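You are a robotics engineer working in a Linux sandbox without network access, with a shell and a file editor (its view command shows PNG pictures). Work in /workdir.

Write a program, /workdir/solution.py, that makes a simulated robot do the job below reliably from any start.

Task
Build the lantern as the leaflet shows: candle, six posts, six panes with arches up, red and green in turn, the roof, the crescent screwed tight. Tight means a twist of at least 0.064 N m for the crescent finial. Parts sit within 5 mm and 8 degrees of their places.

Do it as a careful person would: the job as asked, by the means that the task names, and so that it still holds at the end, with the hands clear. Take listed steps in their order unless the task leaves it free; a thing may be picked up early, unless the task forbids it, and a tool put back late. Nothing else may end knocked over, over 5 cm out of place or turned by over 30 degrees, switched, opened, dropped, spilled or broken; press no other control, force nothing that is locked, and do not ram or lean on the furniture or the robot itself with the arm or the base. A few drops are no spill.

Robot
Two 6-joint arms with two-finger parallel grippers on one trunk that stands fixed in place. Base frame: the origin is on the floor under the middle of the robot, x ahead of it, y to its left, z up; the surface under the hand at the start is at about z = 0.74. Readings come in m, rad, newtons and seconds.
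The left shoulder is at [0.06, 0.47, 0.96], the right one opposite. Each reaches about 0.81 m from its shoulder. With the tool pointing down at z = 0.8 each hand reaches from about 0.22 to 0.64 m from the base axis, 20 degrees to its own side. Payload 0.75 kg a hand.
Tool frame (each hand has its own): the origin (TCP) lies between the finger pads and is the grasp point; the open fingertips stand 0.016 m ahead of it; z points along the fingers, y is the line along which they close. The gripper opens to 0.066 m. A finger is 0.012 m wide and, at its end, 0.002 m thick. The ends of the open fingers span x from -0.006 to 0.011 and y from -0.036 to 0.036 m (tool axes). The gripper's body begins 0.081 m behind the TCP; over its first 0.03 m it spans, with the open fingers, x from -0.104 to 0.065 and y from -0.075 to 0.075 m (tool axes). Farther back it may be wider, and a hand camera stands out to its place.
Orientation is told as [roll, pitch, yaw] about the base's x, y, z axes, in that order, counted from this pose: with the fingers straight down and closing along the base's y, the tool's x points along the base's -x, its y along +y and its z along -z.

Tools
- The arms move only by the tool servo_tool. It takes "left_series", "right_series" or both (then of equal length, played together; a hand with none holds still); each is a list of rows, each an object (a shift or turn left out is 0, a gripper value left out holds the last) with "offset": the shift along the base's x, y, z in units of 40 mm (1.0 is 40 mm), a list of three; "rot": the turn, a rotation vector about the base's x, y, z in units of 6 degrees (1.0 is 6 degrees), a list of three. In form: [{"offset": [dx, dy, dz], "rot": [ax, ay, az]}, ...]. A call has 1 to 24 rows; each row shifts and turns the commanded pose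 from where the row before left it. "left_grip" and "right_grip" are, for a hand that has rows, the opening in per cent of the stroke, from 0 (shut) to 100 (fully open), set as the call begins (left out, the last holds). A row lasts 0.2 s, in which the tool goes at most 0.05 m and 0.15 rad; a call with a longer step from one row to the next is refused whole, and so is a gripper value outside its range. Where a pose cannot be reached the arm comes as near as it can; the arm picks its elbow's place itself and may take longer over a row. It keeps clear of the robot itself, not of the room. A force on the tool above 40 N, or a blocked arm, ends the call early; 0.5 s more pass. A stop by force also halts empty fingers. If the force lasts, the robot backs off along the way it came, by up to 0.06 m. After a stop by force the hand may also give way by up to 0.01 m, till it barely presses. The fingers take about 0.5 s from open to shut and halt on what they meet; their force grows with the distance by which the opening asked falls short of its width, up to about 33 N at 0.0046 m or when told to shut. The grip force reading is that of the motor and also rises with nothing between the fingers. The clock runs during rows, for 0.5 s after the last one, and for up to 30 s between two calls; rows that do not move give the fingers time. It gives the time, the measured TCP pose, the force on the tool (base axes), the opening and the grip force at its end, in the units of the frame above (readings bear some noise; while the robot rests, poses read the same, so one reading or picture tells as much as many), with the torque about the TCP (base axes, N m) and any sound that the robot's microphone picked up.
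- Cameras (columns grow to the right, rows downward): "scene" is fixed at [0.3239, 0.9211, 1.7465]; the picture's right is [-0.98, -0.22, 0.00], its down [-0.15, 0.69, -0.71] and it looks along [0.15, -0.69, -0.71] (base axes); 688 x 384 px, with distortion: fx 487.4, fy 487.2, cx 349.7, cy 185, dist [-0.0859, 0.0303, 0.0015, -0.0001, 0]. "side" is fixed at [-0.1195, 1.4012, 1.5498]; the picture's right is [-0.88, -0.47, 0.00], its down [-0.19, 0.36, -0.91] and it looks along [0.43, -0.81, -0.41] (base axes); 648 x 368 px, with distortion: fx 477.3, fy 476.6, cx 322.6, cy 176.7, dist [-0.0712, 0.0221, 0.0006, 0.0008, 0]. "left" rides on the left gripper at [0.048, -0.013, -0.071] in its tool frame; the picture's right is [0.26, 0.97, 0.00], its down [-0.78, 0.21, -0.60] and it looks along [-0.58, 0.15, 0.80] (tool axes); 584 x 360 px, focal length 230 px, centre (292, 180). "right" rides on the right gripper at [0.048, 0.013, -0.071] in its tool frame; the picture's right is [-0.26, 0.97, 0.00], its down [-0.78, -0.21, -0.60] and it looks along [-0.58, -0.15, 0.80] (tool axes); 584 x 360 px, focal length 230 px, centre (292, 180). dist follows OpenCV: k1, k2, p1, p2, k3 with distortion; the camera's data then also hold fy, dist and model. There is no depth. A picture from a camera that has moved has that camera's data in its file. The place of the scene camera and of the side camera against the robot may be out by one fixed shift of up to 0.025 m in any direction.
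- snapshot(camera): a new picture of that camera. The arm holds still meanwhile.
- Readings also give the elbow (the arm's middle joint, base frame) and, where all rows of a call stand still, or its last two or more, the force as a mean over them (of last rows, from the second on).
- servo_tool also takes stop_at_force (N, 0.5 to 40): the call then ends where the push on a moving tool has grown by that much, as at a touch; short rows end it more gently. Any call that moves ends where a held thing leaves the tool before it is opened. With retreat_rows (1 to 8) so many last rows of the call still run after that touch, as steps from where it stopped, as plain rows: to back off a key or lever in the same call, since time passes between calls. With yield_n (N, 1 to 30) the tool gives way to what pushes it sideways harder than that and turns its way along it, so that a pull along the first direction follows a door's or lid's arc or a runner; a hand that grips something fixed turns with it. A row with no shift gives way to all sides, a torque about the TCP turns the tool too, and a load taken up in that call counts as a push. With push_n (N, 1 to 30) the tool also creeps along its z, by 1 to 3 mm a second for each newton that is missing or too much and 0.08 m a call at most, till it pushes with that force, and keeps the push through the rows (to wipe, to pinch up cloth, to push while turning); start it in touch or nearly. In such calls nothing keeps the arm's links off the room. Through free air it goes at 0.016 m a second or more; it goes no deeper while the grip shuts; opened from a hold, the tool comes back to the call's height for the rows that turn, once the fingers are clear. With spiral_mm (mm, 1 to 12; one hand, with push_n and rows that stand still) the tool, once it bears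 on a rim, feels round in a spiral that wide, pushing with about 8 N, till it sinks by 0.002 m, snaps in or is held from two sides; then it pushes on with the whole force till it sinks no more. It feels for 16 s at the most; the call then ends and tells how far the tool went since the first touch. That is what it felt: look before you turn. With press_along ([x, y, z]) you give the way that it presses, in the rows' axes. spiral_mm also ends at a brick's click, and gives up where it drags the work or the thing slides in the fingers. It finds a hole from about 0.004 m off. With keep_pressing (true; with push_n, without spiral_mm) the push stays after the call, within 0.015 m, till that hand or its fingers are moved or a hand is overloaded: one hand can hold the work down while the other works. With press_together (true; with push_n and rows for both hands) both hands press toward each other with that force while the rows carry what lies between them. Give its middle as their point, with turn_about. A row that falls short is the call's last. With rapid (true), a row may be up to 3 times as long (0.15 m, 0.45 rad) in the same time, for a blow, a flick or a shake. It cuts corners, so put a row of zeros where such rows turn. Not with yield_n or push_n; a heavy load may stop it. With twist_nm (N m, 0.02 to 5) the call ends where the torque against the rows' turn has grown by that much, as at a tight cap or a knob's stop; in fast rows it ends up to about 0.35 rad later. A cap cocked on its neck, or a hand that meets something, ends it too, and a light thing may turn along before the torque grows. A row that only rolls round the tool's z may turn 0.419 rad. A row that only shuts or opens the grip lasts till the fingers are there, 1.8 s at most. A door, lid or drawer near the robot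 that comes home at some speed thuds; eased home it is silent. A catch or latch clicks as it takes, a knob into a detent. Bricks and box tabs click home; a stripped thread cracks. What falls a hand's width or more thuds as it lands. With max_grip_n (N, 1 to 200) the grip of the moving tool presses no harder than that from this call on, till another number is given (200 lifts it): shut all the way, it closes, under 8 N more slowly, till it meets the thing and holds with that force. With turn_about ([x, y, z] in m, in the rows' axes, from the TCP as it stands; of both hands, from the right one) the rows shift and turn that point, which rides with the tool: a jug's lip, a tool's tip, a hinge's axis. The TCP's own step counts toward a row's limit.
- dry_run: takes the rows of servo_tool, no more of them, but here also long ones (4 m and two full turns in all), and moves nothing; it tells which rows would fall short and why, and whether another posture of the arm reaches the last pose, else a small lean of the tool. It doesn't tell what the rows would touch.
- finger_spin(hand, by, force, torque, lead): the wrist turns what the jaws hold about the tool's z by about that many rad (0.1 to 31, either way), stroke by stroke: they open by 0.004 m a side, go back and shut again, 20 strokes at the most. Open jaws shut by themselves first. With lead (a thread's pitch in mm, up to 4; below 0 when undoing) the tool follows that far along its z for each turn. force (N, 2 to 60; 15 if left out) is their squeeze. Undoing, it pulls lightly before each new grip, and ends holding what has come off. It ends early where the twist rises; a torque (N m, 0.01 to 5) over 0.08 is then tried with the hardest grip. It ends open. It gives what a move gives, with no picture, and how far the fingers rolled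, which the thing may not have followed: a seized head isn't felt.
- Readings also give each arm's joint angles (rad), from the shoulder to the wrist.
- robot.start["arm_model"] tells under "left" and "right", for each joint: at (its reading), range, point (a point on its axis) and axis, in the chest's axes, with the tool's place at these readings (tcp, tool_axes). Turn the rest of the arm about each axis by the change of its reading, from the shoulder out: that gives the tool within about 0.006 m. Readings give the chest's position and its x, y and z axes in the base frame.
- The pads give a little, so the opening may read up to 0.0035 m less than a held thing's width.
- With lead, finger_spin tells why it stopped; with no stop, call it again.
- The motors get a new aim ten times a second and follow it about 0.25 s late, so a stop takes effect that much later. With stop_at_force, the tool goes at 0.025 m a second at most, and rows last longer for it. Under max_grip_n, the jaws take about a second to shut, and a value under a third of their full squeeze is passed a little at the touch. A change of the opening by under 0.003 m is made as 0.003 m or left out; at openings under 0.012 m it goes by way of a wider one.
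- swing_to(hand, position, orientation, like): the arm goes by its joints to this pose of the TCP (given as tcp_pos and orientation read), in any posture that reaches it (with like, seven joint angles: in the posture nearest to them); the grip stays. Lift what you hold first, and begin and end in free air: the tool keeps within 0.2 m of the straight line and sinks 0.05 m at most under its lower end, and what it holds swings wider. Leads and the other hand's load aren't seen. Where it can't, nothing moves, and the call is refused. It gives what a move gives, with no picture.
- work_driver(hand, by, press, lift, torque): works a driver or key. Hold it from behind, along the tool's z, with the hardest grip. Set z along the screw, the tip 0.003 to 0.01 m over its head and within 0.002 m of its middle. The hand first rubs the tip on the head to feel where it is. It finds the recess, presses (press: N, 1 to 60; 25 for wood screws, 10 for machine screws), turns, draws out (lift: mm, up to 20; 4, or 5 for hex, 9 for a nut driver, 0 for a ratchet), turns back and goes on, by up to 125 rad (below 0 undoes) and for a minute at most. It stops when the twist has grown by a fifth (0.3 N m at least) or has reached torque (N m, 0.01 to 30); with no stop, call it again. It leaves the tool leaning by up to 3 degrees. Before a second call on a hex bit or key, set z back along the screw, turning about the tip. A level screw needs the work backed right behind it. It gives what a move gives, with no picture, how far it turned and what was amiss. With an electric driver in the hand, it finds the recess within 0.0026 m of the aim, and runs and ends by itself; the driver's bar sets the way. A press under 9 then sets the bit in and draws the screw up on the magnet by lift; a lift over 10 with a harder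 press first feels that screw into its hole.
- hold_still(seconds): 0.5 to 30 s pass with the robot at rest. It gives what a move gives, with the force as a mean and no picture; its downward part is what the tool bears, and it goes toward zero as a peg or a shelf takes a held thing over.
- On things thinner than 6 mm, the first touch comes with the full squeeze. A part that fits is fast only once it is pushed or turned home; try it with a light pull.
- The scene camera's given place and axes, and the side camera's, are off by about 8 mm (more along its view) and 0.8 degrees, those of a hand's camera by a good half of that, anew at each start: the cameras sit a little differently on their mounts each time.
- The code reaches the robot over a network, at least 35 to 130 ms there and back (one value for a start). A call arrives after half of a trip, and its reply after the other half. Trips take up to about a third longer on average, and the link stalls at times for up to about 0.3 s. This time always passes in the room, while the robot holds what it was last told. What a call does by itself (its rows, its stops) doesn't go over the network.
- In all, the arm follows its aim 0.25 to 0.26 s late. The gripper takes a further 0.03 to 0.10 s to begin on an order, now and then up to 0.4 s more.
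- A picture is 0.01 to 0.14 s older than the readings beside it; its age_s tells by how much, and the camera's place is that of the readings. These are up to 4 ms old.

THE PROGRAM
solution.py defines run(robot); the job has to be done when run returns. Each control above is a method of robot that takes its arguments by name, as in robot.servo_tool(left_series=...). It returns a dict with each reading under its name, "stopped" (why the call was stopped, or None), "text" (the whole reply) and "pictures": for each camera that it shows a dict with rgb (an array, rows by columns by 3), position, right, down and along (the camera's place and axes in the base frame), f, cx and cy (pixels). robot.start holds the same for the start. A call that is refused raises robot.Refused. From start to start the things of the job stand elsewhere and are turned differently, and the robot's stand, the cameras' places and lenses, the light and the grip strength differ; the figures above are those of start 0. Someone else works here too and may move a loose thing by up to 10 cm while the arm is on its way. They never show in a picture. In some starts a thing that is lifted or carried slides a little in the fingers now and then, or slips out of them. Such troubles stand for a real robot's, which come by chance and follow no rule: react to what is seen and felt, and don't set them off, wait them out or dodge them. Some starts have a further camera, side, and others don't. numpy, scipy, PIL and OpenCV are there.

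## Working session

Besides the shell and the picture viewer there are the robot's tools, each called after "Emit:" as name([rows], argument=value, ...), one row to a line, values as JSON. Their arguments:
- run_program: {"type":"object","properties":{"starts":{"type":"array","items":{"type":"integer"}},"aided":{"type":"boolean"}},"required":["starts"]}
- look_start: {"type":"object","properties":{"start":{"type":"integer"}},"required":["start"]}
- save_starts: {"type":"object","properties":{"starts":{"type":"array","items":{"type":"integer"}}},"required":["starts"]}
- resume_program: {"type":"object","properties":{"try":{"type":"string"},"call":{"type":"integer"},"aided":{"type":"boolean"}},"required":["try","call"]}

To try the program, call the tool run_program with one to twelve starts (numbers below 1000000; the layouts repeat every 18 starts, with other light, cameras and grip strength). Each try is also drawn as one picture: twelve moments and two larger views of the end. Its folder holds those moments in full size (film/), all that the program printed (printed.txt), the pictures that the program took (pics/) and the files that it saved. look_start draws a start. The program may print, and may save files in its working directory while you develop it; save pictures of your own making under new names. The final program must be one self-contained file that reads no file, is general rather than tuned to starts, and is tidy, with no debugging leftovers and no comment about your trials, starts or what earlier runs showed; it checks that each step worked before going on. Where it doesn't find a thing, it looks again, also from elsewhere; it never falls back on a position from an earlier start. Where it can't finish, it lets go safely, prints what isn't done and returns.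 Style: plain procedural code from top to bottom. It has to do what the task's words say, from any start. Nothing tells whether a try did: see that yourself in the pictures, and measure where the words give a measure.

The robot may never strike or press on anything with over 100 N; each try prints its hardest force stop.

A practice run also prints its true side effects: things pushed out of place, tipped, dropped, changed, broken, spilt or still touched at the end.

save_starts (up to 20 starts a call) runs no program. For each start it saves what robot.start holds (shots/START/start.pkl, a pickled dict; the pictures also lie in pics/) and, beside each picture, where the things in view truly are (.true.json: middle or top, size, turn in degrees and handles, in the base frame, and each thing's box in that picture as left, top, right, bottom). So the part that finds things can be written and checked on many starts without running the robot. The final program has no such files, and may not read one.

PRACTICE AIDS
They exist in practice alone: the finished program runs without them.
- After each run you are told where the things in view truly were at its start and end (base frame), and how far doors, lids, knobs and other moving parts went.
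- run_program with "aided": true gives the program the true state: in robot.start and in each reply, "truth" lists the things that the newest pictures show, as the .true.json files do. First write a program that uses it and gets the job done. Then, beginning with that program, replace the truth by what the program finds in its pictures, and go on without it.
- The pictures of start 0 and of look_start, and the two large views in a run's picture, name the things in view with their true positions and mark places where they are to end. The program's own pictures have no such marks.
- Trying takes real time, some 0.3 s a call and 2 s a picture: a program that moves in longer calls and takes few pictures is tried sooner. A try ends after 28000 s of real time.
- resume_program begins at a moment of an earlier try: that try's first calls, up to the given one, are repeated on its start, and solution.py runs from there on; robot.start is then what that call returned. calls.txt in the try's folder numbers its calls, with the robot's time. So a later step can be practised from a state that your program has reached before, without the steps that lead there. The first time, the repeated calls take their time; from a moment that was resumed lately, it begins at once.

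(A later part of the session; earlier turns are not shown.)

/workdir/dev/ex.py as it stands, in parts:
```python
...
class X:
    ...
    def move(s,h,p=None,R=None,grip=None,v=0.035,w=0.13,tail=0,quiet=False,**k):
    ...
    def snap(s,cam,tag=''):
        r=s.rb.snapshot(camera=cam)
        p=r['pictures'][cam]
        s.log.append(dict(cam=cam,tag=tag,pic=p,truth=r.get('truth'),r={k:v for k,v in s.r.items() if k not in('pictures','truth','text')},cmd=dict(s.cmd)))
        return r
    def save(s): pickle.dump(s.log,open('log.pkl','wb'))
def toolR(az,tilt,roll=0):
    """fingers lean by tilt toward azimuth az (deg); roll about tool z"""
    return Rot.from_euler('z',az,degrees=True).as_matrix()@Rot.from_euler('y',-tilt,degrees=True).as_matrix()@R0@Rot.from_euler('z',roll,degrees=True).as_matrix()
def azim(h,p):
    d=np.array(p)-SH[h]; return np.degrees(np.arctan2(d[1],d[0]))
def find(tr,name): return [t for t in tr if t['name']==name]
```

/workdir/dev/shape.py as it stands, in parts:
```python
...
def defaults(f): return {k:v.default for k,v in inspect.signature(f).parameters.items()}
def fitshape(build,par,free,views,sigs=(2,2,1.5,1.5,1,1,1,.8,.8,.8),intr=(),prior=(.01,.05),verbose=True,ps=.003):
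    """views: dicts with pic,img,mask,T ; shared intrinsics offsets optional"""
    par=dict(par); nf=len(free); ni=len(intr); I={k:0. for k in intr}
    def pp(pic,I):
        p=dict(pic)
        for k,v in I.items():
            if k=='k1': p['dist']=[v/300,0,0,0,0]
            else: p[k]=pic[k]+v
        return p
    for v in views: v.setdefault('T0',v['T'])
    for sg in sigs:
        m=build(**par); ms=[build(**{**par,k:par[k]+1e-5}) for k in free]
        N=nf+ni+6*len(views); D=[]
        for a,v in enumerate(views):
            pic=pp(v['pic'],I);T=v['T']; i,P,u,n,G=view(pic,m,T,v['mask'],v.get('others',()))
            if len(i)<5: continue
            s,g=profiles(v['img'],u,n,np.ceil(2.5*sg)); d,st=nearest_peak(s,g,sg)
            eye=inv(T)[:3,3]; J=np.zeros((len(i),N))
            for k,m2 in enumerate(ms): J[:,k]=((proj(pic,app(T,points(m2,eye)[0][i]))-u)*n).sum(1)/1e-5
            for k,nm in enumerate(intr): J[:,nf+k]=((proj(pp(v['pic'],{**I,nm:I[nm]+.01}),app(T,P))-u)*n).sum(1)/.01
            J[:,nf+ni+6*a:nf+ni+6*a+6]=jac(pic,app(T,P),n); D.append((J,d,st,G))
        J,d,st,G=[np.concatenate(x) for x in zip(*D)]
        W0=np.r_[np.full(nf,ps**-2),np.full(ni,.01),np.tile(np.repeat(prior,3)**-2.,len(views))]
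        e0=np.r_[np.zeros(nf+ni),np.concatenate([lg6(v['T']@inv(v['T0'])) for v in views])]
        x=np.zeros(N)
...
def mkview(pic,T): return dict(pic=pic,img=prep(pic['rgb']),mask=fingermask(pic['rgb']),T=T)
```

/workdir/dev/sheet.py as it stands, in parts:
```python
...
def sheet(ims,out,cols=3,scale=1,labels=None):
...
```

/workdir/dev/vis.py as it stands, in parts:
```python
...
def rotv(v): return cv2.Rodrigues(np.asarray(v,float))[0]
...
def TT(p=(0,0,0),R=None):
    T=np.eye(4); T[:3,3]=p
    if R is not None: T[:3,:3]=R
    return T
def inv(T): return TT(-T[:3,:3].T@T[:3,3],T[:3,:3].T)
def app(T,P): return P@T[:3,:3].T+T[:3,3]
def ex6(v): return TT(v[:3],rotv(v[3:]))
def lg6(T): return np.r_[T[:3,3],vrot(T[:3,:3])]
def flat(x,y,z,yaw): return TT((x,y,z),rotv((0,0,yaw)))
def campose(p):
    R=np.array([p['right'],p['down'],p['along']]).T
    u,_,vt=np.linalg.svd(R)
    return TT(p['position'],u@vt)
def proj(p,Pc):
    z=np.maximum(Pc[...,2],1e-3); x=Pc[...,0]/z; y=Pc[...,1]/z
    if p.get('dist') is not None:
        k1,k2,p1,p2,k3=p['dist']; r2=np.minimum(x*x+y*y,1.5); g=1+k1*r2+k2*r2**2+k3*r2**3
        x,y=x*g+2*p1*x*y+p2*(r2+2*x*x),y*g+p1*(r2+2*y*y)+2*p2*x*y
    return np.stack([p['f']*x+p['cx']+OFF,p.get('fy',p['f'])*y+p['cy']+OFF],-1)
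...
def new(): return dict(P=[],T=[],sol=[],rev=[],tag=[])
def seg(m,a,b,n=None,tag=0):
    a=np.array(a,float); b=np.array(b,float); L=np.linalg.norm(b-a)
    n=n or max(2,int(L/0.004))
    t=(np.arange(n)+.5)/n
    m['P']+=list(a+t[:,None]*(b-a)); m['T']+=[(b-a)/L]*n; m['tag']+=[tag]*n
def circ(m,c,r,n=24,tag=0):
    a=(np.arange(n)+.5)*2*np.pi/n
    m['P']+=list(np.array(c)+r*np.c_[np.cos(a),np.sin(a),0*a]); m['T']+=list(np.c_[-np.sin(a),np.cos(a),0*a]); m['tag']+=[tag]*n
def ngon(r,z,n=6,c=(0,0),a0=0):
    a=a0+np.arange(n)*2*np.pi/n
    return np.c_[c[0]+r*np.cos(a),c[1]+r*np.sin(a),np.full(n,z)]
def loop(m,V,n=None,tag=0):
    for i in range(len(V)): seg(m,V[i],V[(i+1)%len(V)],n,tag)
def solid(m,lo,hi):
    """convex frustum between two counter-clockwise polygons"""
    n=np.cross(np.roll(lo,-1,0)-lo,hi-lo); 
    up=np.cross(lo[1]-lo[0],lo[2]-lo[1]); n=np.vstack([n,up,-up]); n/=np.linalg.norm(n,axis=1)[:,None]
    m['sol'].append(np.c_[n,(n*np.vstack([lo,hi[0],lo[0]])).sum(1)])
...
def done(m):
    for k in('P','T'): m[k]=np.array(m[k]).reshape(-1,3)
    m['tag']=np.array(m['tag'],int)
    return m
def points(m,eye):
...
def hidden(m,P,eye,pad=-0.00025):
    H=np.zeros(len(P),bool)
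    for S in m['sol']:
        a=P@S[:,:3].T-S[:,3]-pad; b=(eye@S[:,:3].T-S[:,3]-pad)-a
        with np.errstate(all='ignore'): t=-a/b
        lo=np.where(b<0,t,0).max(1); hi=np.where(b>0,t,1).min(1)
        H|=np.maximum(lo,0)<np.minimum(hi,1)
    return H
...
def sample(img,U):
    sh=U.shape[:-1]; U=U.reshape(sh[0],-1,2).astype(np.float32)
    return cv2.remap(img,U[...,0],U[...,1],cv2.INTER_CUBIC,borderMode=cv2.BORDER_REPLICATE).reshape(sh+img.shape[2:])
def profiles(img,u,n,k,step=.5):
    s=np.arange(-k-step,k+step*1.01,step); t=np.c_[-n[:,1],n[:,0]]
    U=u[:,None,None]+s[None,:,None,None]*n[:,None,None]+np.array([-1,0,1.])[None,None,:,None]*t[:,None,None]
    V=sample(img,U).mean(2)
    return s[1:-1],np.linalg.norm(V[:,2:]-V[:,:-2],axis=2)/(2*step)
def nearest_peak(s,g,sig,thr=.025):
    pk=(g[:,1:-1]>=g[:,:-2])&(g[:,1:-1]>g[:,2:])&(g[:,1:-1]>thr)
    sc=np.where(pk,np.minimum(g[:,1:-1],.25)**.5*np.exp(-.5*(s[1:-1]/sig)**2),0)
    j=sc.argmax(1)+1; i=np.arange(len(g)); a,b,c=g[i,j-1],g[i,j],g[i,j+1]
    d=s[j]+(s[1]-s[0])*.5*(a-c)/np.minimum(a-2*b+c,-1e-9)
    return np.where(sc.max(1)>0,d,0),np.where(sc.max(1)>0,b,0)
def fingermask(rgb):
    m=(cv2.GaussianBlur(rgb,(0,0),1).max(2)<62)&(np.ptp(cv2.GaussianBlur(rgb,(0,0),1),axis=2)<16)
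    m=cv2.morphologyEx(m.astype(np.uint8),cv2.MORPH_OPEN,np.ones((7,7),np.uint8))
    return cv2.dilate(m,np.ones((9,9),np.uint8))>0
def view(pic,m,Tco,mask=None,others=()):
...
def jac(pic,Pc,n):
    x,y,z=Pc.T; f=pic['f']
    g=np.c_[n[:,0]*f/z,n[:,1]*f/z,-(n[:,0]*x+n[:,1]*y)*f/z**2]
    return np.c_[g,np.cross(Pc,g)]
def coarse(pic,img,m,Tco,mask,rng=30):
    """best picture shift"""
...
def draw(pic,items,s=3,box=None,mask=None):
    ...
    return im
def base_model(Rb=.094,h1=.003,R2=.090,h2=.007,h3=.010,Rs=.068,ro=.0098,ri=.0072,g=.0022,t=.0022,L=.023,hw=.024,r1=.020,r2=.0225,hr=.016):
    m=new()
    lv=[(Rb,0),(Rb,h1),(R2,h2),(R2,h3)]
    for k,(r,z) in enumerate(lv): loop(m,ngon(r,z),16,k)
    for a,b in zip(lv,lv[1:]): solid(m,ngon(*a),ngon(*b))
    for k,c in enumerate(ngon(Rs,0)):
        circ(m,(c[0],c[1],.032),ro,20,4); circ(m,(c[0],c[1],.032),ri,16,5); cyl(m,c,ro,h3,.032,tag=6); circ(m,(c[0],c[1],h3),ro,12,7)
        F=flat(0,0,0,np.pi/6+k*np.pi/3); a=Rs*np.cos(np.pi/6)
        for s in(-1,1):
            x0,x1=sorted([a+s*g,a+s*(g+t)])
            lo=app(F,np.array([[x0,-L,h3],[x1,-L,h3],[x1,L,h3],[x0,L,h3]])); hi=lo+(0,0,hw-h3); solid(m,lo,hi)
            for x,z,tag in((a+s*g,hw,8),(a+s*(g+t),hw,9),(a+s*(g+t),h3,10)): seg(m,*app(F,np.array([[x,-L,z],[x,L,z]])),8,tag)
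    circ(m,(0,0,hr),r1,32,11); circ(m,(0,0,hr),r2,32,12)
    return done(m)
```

View /workdir/tmp/a.png

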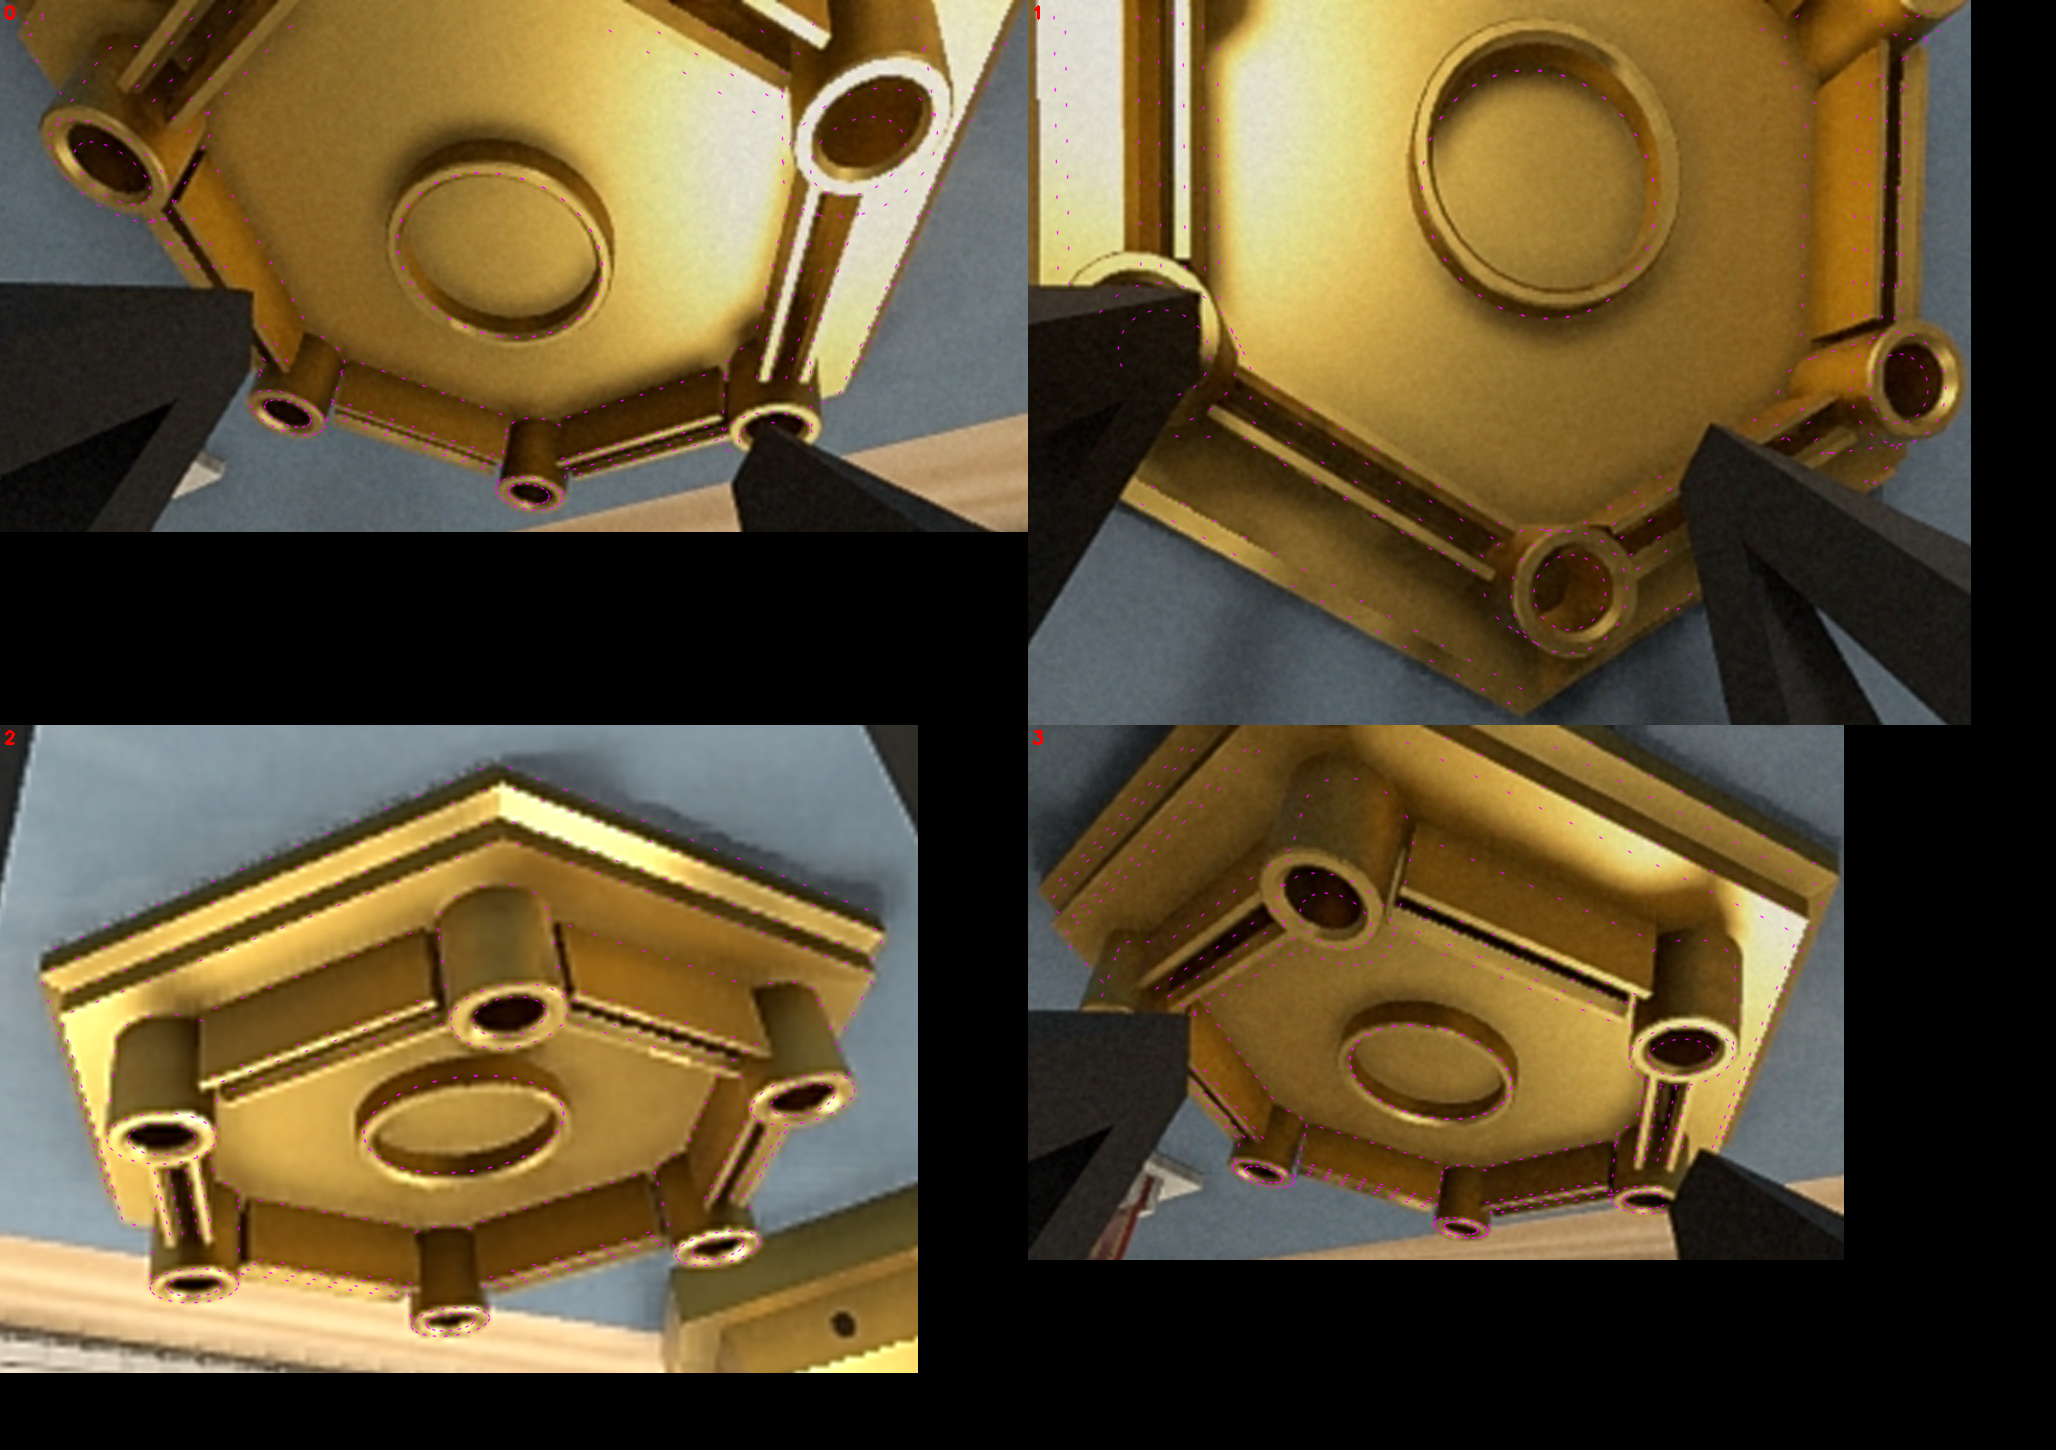

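```bash
cd /workdir/dev; python3 - <<'E'
s=open('vis.py').read()
s=s[:s.index('def base_model')]
s+='''
def sides(pic,m,Tco,P,n):
    """+1 where the body lies on the +n side only, -1 on the -n side only, else 0"""
    To=inv(Tco); eye=To[:3,3]; Pc=app(Tco,P); dn=np.c_[n,0*n[:,0]]*Pc[:,2:]/pic['f']*1.2
    a=hidden(m,app(To,(Pc+dn)*3),eye,0); b=hidden(m,app(To,(Pc-dn)*3),eye,0)
    return a.astype(int)-b
def edge_response(pic,img,m,Tco,P,Tn,u,n,G,k,step=.5):
    s=np.arange(-k-step,k+step*1.01,step); t=np.c_[-n[:,1],n[:,0]]
    U=u[:,None,None]+s[None,:,None,None]*n[:,None,None]+np.array([-1,0,1.])[None,None,:,None]*t[:,None,None]
    V=sample(img,U).mean(2); D=(V[:,2:]-V[:,:-2])/(2*step); g=np.linalg.norm(D,axis=2)
    sd=sides(pic,m,Tco,P,n)
    yel=(D@np.array([.6,.4,-1.]))*sd[:,None]
    wt=np.where(sd[:,None]!=0,np.clip(.25+yel*25,.1,1.5),.5)
    if 'dark' in m:
        k=np.isin(G,list(m['dark']))
        up=(proj(pic,app(Tco,P+1e-4*np.cross((0,0,1),Tn)))-u); sg=np.sign((up*n).sum(1))
        wt[k]=np.where((D.sum(2)*sg[:,None]<0)[k],1.,0.02)
    return s[1:-1],g,wt
def peaks(s,g,wt,thr=.02):
    a,b,c=g[:,:-2],g[:,1:-1],g[:,2:]
    pk=(b>=a)&(b>c)&(b>thr); pos=s[1:-1]+(s[1]-s[0])*.5*(a-c)/np.minimum(a-2*b+c,-1e-9)
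    W=np.where(pk,np.minimum(b/.15,1)*wt[:,1:-1],0); j=np.argsort(-W,1)[:,:8]
    return np.take_along_axis(np.where(pk,pos,0),j,1),np.take_along_axis(W,j,1)
RNG=np.random.default_rng(0)
def search(J,pos,W,C,k,N=400):
    """annealed search for the step x (prior covariance C) that lays the points on edge peaks"""
    grid=np.arange(-k,k+.01,.25); L=np.linalg.cholesky(C); A=J@L
    _,sv,Vt=np.linalg.svd(A/np.sqrt(len(A)),full_matrices=False); B=A@Vt.T; Z=np.zeros((1,len(sv))); rows=np.arange(len(J))[None]*len(grid)
    B=B.astype(np.float32); spread=np.ones(len(sv))
    for sg in (3,2.2,1.6,1.2,.9,.7):
        if sg>k/2: continue
        F=np.log1p(6*(W[:,:,None]*np.exp(-.5*((grid-pos[:,:,None])/sg)**2)).max(1)).astype(np.float32); F[:,[0,-1]]=0
        for _ in range(2):
            Z=np.vstack([Z,Z[RNG.integers(len(Z),size=N)]+RNG.normal(size=(N,len(sv)))*spread*RNG.uniform(.2,1,(N,1))])
            sc=F.ravel()[rows+np.clip(((Z.astype(np.float32)@B.T+k)*4+.5).astype(np.int32),0,len(grid)-1)].sum(1)-1.5*(Z*Z).sum(1)
            Z=Z[np.argsort(-sc)[:30]]; spread=np.minimum(.7,sg*.8/np.maximum(sv,1e-9))
    return L@Vt.T@Z[0]
def settle(J,pos,W,x,W0,e0,sigs):
    for sg in sigs:
        r=pos-(J@x)[:,None]; p=W*np.exp(-.5*(r/sg)**2); j=p.argmax(1); i=np.arange(len(J)); d=pos[i,j]; w=p[i,j]/(p[i,j]+.1)
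        x=np.linalg.solve(J.T@(w[:,None]*J)+W0,J.T@(w*d)-W0@e0)
    return x,d,w
def viewT(pic,m,Tco,mask,others=()):
    i,P,u,n,G=view(pic,m,Tco,mask,others)
    return i,P,points(m,inv(Tco)[:3,3])[1][i],u,n,G
def track2(pic,img,m,Tco,mask,ks=(12,6,3),prior=(.006,.03),others=()):
    T0=Tco; W0=np.diag(np.repeat(prior,3)**-2.)
    for k in ks:
        i,P,Tn,u,n,G=viewT(pic,m,Tco,mask,others)
        pos,W=peaks(*edge_response(pic,img,m,Tco,P,Tn,u,n,G,k)); J=jac(pic,app(Tco,P),n)
        C=np.linalg.inv(W0+J.T@J/len(J)/(k/3)**2)
        x=search(J,pos,W,C,k) if k>3 else np.zeros(6)
        x,d,w=settle(J,pos,W,x,W0,lg6(Tco@inv(T0)),(1,1,.8,.7,.7,.7)); Tco=ex6(x)@Tco
    return Tco,dict(i=i,d=d-J@x,w=w,n=n,u=u,G=G,H=J.T@(w[:,None]*J),q=u+d[:,None]*n)
def base_model(Rb=.094,h1=.005,R2=.089,h2=.008,h3=.012,Rs=.068,ro=.0095,ri=.0063,zi=.031,g=.0018,t=.0025,L=.023,hw=.026,r1=.020,r2=.0225,hr=.018,ht=.032):
    m=new()
    lv=[(Rb,0),(Rb,h1),(R2,h2),(R2,h3)]
    for k,(r,z) in enumerate(lv): loop(m,ngon(r,z),14,k)
    for a,b in zip(lv,lv[1:]): solid(m,ngon(*a),ngon(*b))
    for k,c in enumerate(ngon(Rs,0)):
        circ(m,(c[0],c[1],ht),ro,20,4); circ(m,(c[0],c[1],zi),ri,20,5); m['rev'].append((c[0],c[1],ro,h3,ro,ht,4,6)); solid(m,ngon(ro,h3,16,c),ngon(ro,zi,16,c))
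        F=flat(0,0,0,np.pi/6+k*np.pi/3); a=Rs*np.cos(np.pi/6)
        for s in(-1,1):
            x0,x1=sorted([a+s*g,a+s*(g+t)])
            lo=app(F,np.array([[x0,-L,h3],[x1,-L,h3],[x1,L,h3],[x0,L,h3]])); hi=lo+(0,0,hw-h3); solid(m,lo,hi)
            for x,z,tag in((a+s*g,hw,8),(a+s*(g+t),hw,9),(a+s*(g+t),h3,10)): seg(m,*app(F,np.array([[x,-s*L,z],[x,s*L,z]])),7,tag)
    circ(m,(0,0,hr),r1,28,11); circ(m,(0,0,hr),r2,28,12)
    m['dark']={5,8}
    return done(m)
'''
s=s.replace("max(2)<62)&(np.ptp(cv2.GaussianBlur(rgb,(0,0),1),axis=2)<16)","max(2)<75)&(np.ptp(cv2.GaussianBlur(rgb,(0,0),1),axis=2)<16)")
open('vis.py','w').write(s)
s=open('shape.py').read()
s=s.replace("i,P,u,n,G=view(pic,m,T,v['mask'],v.get('others',()))","i,P,Tn,u,n,G=viewT(pic,m,T,v['mask'],v.get('others',()))")
s=s.replace("s,g=profiles(v['img'],u,n,np.ceil(2.5*sg)); d,st=nearest_peak(s,g,sg)","pos,W=peaks(*edge_response(pic,v['img'],m,T,P,Tn,u,n,G,max(3,np.ceil(2.5*sg)))); j=(W*np.exp(-.5*(pos/sg)**2)).argmax(1); d=pos[np.arange(len(j)),j]; st=W[np.arange(len(j)),j]/10")
s=s.replace("sigs=(2,2,1.5,1.5,1,1,1,.8,.8,.8)","sigs=(1.5,1,1,1,.8,.8,.8)")
open('shape.py','w').write(s)
E
cat > t2.py <<'E'
from shape import *; import pickle,time; from sheet import sheet
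log=pickle.load(open('/workdir/runs/003_start7/log.pkl','rb'))
par=defaults(base_model)
m=base_model(**par); W=flat(.472,-.009,.752,np.radians(-90)); V=[]
for i in list(range(14))+[18,19,20,21]:
    t=time.time()
    pic=log[i]['pic']; v=mkview(pic,inv(campose(pic))@W); T0=v['T']
    T=coarse(pic,v['img'],m,v['T'],v['mask']); v['T'],r=track2(pic,v['img'],m,T,v['mask']); V.append(v)
    print(i,lg6(T0@inv(v['T'])),len(r['d']),r['w'].mean().round(2),np.median(abs(r['d'])).round(2),round(time.time()-t,2))
free=[k for k in par if k not in('Rb','L')]
par=fitshape(base_model,par,free,V)
par=fitshape(base_model,par,free,V)
m=base_model(**par)
sheet([draw(V[i]['pic'],[(m,V[i]['T'])],s,mask=V[i]['mask']) for i,s in((2,3),(10,3),(16,5),(4,3))],'/workdir/tmp/a.png',2,.8)
par=fitshape(base_model,par,free,V,intr=('f','cx','cy','k1'))
par=fitshape(base_model,par,free,V,intr=('f','cx','cy'))
E
python3 t2.py
```

```text
0 [ 0.0069  0.006   0.0076  0.0362 -0.0208  0.0179] 697 0.8 0.35 0.21
1 [ 0.0072  0.0058  0.0071  0.0334 -0.0167  0.0164] 546 0.78 0.37 0.19
2 [ 0.008   0.0055  0.0068  0.0324 -0.0175  0.0152] 462 0.74 0.51 0.16
3 [ 0.0072  0.0057  0.0068  0.0349 -0.0175  0.0158] 546 0.77 0.42 0.19
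4 [ 0.0077  0.0055  0.0072  0.032  -0.013   0.0142] 564 0.75 0.48 0.19
5 [ 0.0078  0.0062  0.0072  0.0359 -0.0223  0.0156] 722 0.8 0.29 0.2
6 [ 0.0035  0.0044  0.006   0.0158 -0.037   0.0059] 665 0.78 0.34 0.19
7 [-0.0002  0.0039  0.0077 -0.0122 -0.0221  0.0174] 620 0.78 0.36 0.18
8 [-0.0008  0.0054  0.0079 -0.0072 -0.0207  0.0165] 513 0.77 0.39 0.17
9 [-0.0022  0.0065  0.0085  0.001  -0.0156  0.0146] 373 0.75 0.41 0.15
10 [-0.002   0.0052  0.0083 -0.001  -0.0236  0.0117] 350 0.64 0.47 0.15
11 [ 0.0014  0.0056  0.0085 -0.0066 -0.0259  0.0151] 526 0.77 0.39 0.17
12 [ 0.0035  0.0045  0.0058  0.0148 -0.0362  0.0058] 720 0.79 0.34 0.18
13 [ 0.0081  0.0058  0.007   0.0348 -0.022   0.0148] 741 0.81 0.31 0.2
18 [ 0.0008  0.0024 -0.0037  0.0116 -0.0336  0.0862] 732 0.82 0.28 0.19
19 [ 0.0006  0.0045 -0.0039  0.0149 -0.0427  0.0887] 702 0.83 0.27 0.19
20 [ 0.0002  0.0056 -0.0046  0.0168 -0.0483  0.089 ] 681 0.8 0.41 0.19
21 [ 0.0004  0.0026 -0.0035  0.011  -0.0327  0.0872] 736 0.83 0.27 0.19
{'h1': 4.43, 'R2': 89.06, 'h2': 7.4, 'h3': 11.95, 'Rs': 67.88, 'ro': 9.6, 'ri': 5.95, 'zi': 31.06, 'g': 1.6, 't': 3.09, 'hw': 25.47, 'r1': 20.06, 'r2': 22.2, 'hr': 17.2, 'ht': 31.55} {}
[0] n233 0.18 s0.15 [1] n713 0.14 s0.09 [2] n305 0.18 s0.05 [3] n943 0.20 s0.05 [4] n1848 0.27 s0.05 [5] n1859 0.33 s0.10 [6] n634 0.29 s0.05 [8] n1329 0.33 s0.10 [9] n1341 0.55 s0.05 [10] n662 0.17 s0.04 [11] n504 0.33 s0.05 [12] n504 0.47 s0.05
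{'h1': 4.42, 'R2': 89.06, 'h2': 7.39, 'h3': 11.94, 'Rs': 67.89, 'ro': 9.6, 'ri': 5.95, 'zi': 31.03, 'g': 1.6, 't': 3.1, 'hw': 25.45, 'r1': 20.1, 'r2': 22.16, 'hr': 17.12, 'ht': 31.53} {}
[0] n233 0.17 s0.15 [1] n714 0.14 s0.09 [2] n305 0.17 s0.05 [3] n941 0.20 s0.05 [4] n1848 0.26 s0.05 [5] n1859 0.33 s0.10 [6] n634 0.28 s0.05 [8] n1329 0.34 s0.10 [9] n1340 0.55 s0.05 [10] n663 0.17 s0.04 [11] n504 0.33 s0.05 [12] n504 0.51 s0.05
{'h1': 4.46, 'R2': 89.05, 'h2': 7.38, 'h3': 11.95, 'Rs': 67.89, 'ro': 9.6, 'ri': 5.95, 'zi': 30.97, 'g': 1.59, 't': 3.11, 'hw': 25.45, 'r1': 20.15, 'r2': 22.14, 'hr': 16.99, 'ht': 31.51} {'f': np.float64(-1.149611360123184), 'cx': np.float64(0.165509881713618), 'cy': np.float64(-0.03447366419819843), 'k1': np.float64(0.13157277662209438)}
[0] n219 0.18 s0.15 [1] n714 0.15 s0.09 [2] n305 0.18 s0.05 [3] n941 0.19 s0.05 [4] n1849 0.26 s0.05 [5] n1860 0.33 s0.10 [6] n635 0.28 s0.05 [8] n1329 0.33 s0.10 [9] n1339 0.55 s0.05 [10] n663 0.17 s0.04 [11] n504 0.33 s0.05 [12] n504 0.48 s0.05
{'h1': 4.47, 'R2': 89.05, 'h2': 7.39, 'h3': 11.94, 'Rs': 67.89, 'ro': 9.6, 'ri': 5.95, 'zi': 30.99, 'g': 1.59, 't': 3.11, 'hw': 25.45, 'r1': 20.15, 'r2': 22.14, 'hr': 17.01, 'ht': 31.51} {'f': np.float64(-1.1483489124216433), 'cx': np.float64(0.15442798407342323), 'cy': np.float64(0.05597882312797394)}
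[0] n219 0.19 s0.15 [1] n714 0.15 s0.09 [2] n305 0.18 s0.05 [3] n941 0.19 s0.05 [4] n1849 0.26 s0.05 [5] n1860 0.33 s0.10 [6] n634 0.29 s0.05 [8] n1329 0.33 s0.10 [9] n1339 0.55 s0.05 [10] n663 0.17 s0.04 [11] n504 0.33 s0.05 [12] n504 0.48 s0.05
```

View /workdir/tmp/a.png

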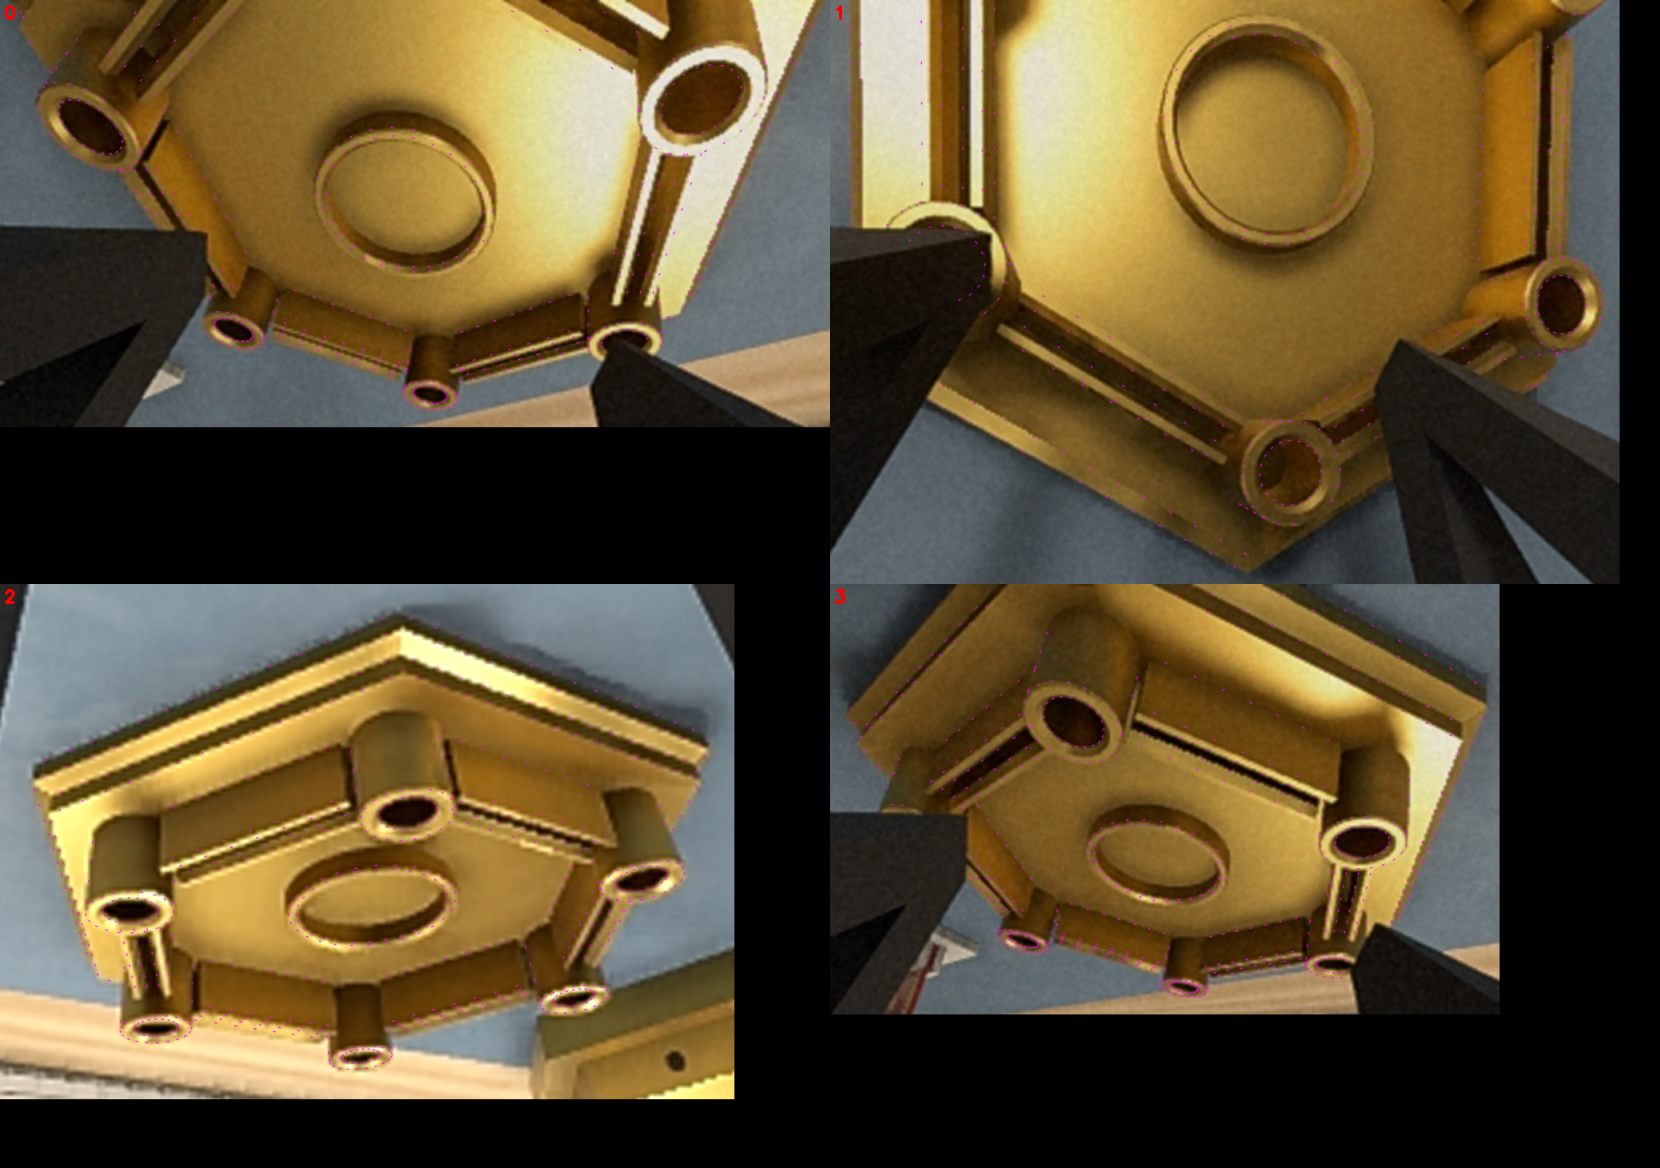

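```bash
cd /workdir/dev; cat > kin.py <<'E'
from vis import *
SH={'left':np.array([.06,.47,.96]),'right':np.array([.06,-.47,.96])}
SG={'left':-1,'right':1}
LINK=np.array([[0,0,0],[0,0,0],[.06,0,.3],[0,0,.2],[0,0,.1],[0,0,.1047]]); AX=np.array([[0,0,1],[0,1,0],[0,1,0],[0,0,1],[0,1,0],[0,0,1.]])
TOOL=.0950
LO=np.array([-3.054,-1.815,.2,-3.054,-1.832,-3.054]); HI=np.array([3.054,1.221,3.106,3.054,2.199,3.054])
def joints(h,r):
    q=np.array(r[h+'_joint angles'])[[0,1,3,4,5,6]]; q[[0,3,5]]*=SG[h]; return q
def chain(h,q):
    p=SH[h].copy(); R=np.eye(3); P=[];A=[];Rs=[]
    for l,a,x in zip(LINK,AX,q):
        p=p+R@l; P.append(p); A.append(R@a); R=R@rotv(a*x); Rs.append(R)
    return TT(p+R[:,2]*TOOL,R),np.array(P),np.array(A),Rs
def fk(h,q): return chain(h,q)[0]
def ik(h,T,q_near=None):
    w=T[:3,3]-T[:3,2]*(TOOL+.1047)-SH[h]; a0=np.arctan2(w[1],w[0]); r=np.hypot(w[0],w[1]); d=np.hypot(r,w[2]); L1=np.hypot(.06,.3); k=np.arctan2(.06,.3)
    c=(d*d-L1*L1-.09)/(2*L1*.3); e=np.arccos(np.clip(c,-1,1))
    a1=np.arctan2(r,w[2])-np.arctan2(.3*np.sin(e),L1+.3*np.cos(e))-k; a2=e+k
    M=(rotv((0,0,a0))@rotv((0,a1+a2,0))).T@T[:3,:3]
    a4=np.arccos(np.clip(M[2,2],-1,1)); a3=np.arctan2(M[1,2],M[0,2]); a5=np.arctan2(M[2,1],-M[2,0])
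    return np.array([a0,a1,a2,a3,a4,a5]),d
def read(h,r):
    return TT(r[h+'_tcp_pos'],Rot.from_euler('xyz',r[h+'_orientation']).as_matrix()@np.diag([-1.,1,-1]))
E
cat > t3.py <<'E'
from kin import *; import pickle
log=pickle.load(open('/workdir/runs/003_start7/log.pkl','rb'))
for e in log[::2]:
    h=e['cam']; q=joints(h,e['r']); T=read(h,e['r']); qc=ik(h,TT(*e['cmd'][h]))[0]
    print(h,lg6(inv(T)@fk(h,q))*1e3,(ik(h,T)[0]-q)*1e3,'q-qc',((q-qc)*1e3).round(0), lg6(inv(T)@campose(e['pic']))[:3]*1e3)
E
python3 t3.py
```

```text
left [-0.2901  0.1345 -0.0229 -0.2165  1.2307  1.9337] [-0.1732 -1.9531  3.8609 -0.2221 -3.138  -1.9822] q-qc [  7. -10.   8. -19.   8.  16.] [ 47.0154 -12.1885 -70.6923]
left [ 0.3785 -0.6536  0.4247 -0.153   1.876   2.3114] [ 1.3907 -1.2092  0.9305 -1.7288 -1.534   0.3542] q-qc [  8. -18.  17. -44.   5.  44.] [ 47.1684 -12.3071 -70.0353]
left [ 0.517   0.7112  0.6738 -0.7666  1.6289 -0.1098] [-1.2644 -2.0831  1.0453 -0.4085 -0.6015 -0.5132] q-qc [   7.   22.    7. -124.   10.  134.] [ 47.5243 -12.2029 -69.9152]
left [-0.5526 -0.1991  0.6738  1.7851 -0.0996  1.1437] [ 1.1947 -1.7781  0.98   -0.581  -0.9394  0.2872] q-qc [  1.   5. -29. -17.  69.   9.] [ 48.6188 -11.6758 -70.2503]
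left [ 0.0391 -0.3002  0.3605  1.1457 -1.5148  1.395 ] [-0.2713 -1.7556  2.4185 -0.9828 -2.3649 -0.9807] q-qc [ -7.   6. -34.  22.  60. -21.] [ 49.1759 -13.0708 -70.136 ]
left [ 0.2994 -0.312  -0.0488  0.4707  0.6895  0.8998] [-0.5321  0.0965  0.3195 -1.4319  0.1585  0.0707] q-qc [ -6.   6.  -9.  92.  54. -90.] [ 49.1128 -13.0616 -70.2042]
left [-0.2337  0.8481  0.0519 -2.1092  1.3366  3.1941] [ 1.0618 -1.2982  2.528  -2.0997  0.9696 -0.9355] q-qc [  6.  52. -53. -22.  66.  26.] [ 48.7163 -11.7942 -70.6358]
left [-0.7122  0.0735 -0.3218  1.3408 -1.1007 -0.0199] [-0.9145 -0.7721  2.5767  1.976  -0.7682 -1.9084] q-qc [ 12.  15.  -6. -30.  12.  30.] [ 47.1246 -12.5484 -70.4218]
left [-0.0062  0.0372  0.3365 -0.0799  0.9573 -0.7987] [-0.025  -1.2687  1.2393 -0.1383 -0.9256  0.8689] q-qc [ 10. -18.  20. -30.   7.  31.] [ 46.8455 -12.8606 -70.4854]
right [-0.0295 -0.2619 -0.0643  0.0111  1.3282  0.1355] [ 0.7441 -0.7772  1.3256 -0.1071 -1.8877  0.6385] q-qc [-14. -17.   9.  16.  18.  -9.] [ 49.1501  13.1159 -71.0236]
right [ 0.0072 -0.3147  0.2101  0.9131  2.3246 -0.2386] [ 0.3078 -1.5075  2.1492  1.3698 -2.9571 -0.4936] q-qc [ -7. -23.  35.  17.   1. -14.] [ 49.1694  13.6156 -71.0245]
```

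```bash
cd /workdir; cat > solution.py <<'E'
import sys; sys.path.insert(0,'/workdir/dev')
from ex import *
import kin
def run(robot):
    x=X(robot); tr=robot.start['truth']; rng=np.random.default_rng(1)
    B=np.array(find(tr,'lantern base')[0]['centre'])
    for h,o in(('left','right'),('right','left')):
        s=1 if h=='left' else -1
        x.move(o,[.25,-s*.35,1.08],toolR(0,0),quiet=True)
        n=0
        while n<45:
            p=np.array([rng.uniform(.22,.55),s*rng.uniform(-.05,.3),rng.uniform(.92,1.06)])
            R=toolR(azim(h,p)+rng.uniform(-60,60),rng.uniform(-10,45),0)
            R=R@Rot.from_euler('z',rng.uniform(-150,150),degrees=True).as_matrix()
            q,d=kin.ik(h,kin.TT(p,R))
            if d>.59 or q[4]<.4 or q[4]>2.0 or abs(q[3])>1.2 or abs(q[5])>2.7: continue
            c=R.T@(B-p)-[.048,0,-.071]; a=np.degrees(np.arctan2(-c[0],c[2])); b=np.degrees(np.arctan2(c[1],c[2]))
            if not(5<a<45 and abs(b)<25) or np.linalg.norm(c)>.42: continue
            q0=kin.ik(h,kin.TT(*x.cmd[h]))[0]; m=int(np.ceil(abs(q-q0).max()/.6))
            for k in range(1,m+1):
                T=kin.fk(h,q0+(q-q0)*k/m); T[2,3]=max(T[2,3],.92)
                x.move(h,T[:3,3],T[:3,:3],tail=2*(k==m),quiet=k<m)
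            x.snap(h,'cal'); n+=1
        q=kin.ik(h,kin.TT([.3,s*.3,1.05],toolR(0,0)))[0]; q0=kin.ik(h,kin.TT(*x.cmd[h]))[0]
        for k in range(1,7):
            T=kin.fk(h,q0+(q-q0)*k/6); x.move(h,T[:3,3],T[:3,:3],quiet=True)
    x.save()
E
```

```text
(no output)
```

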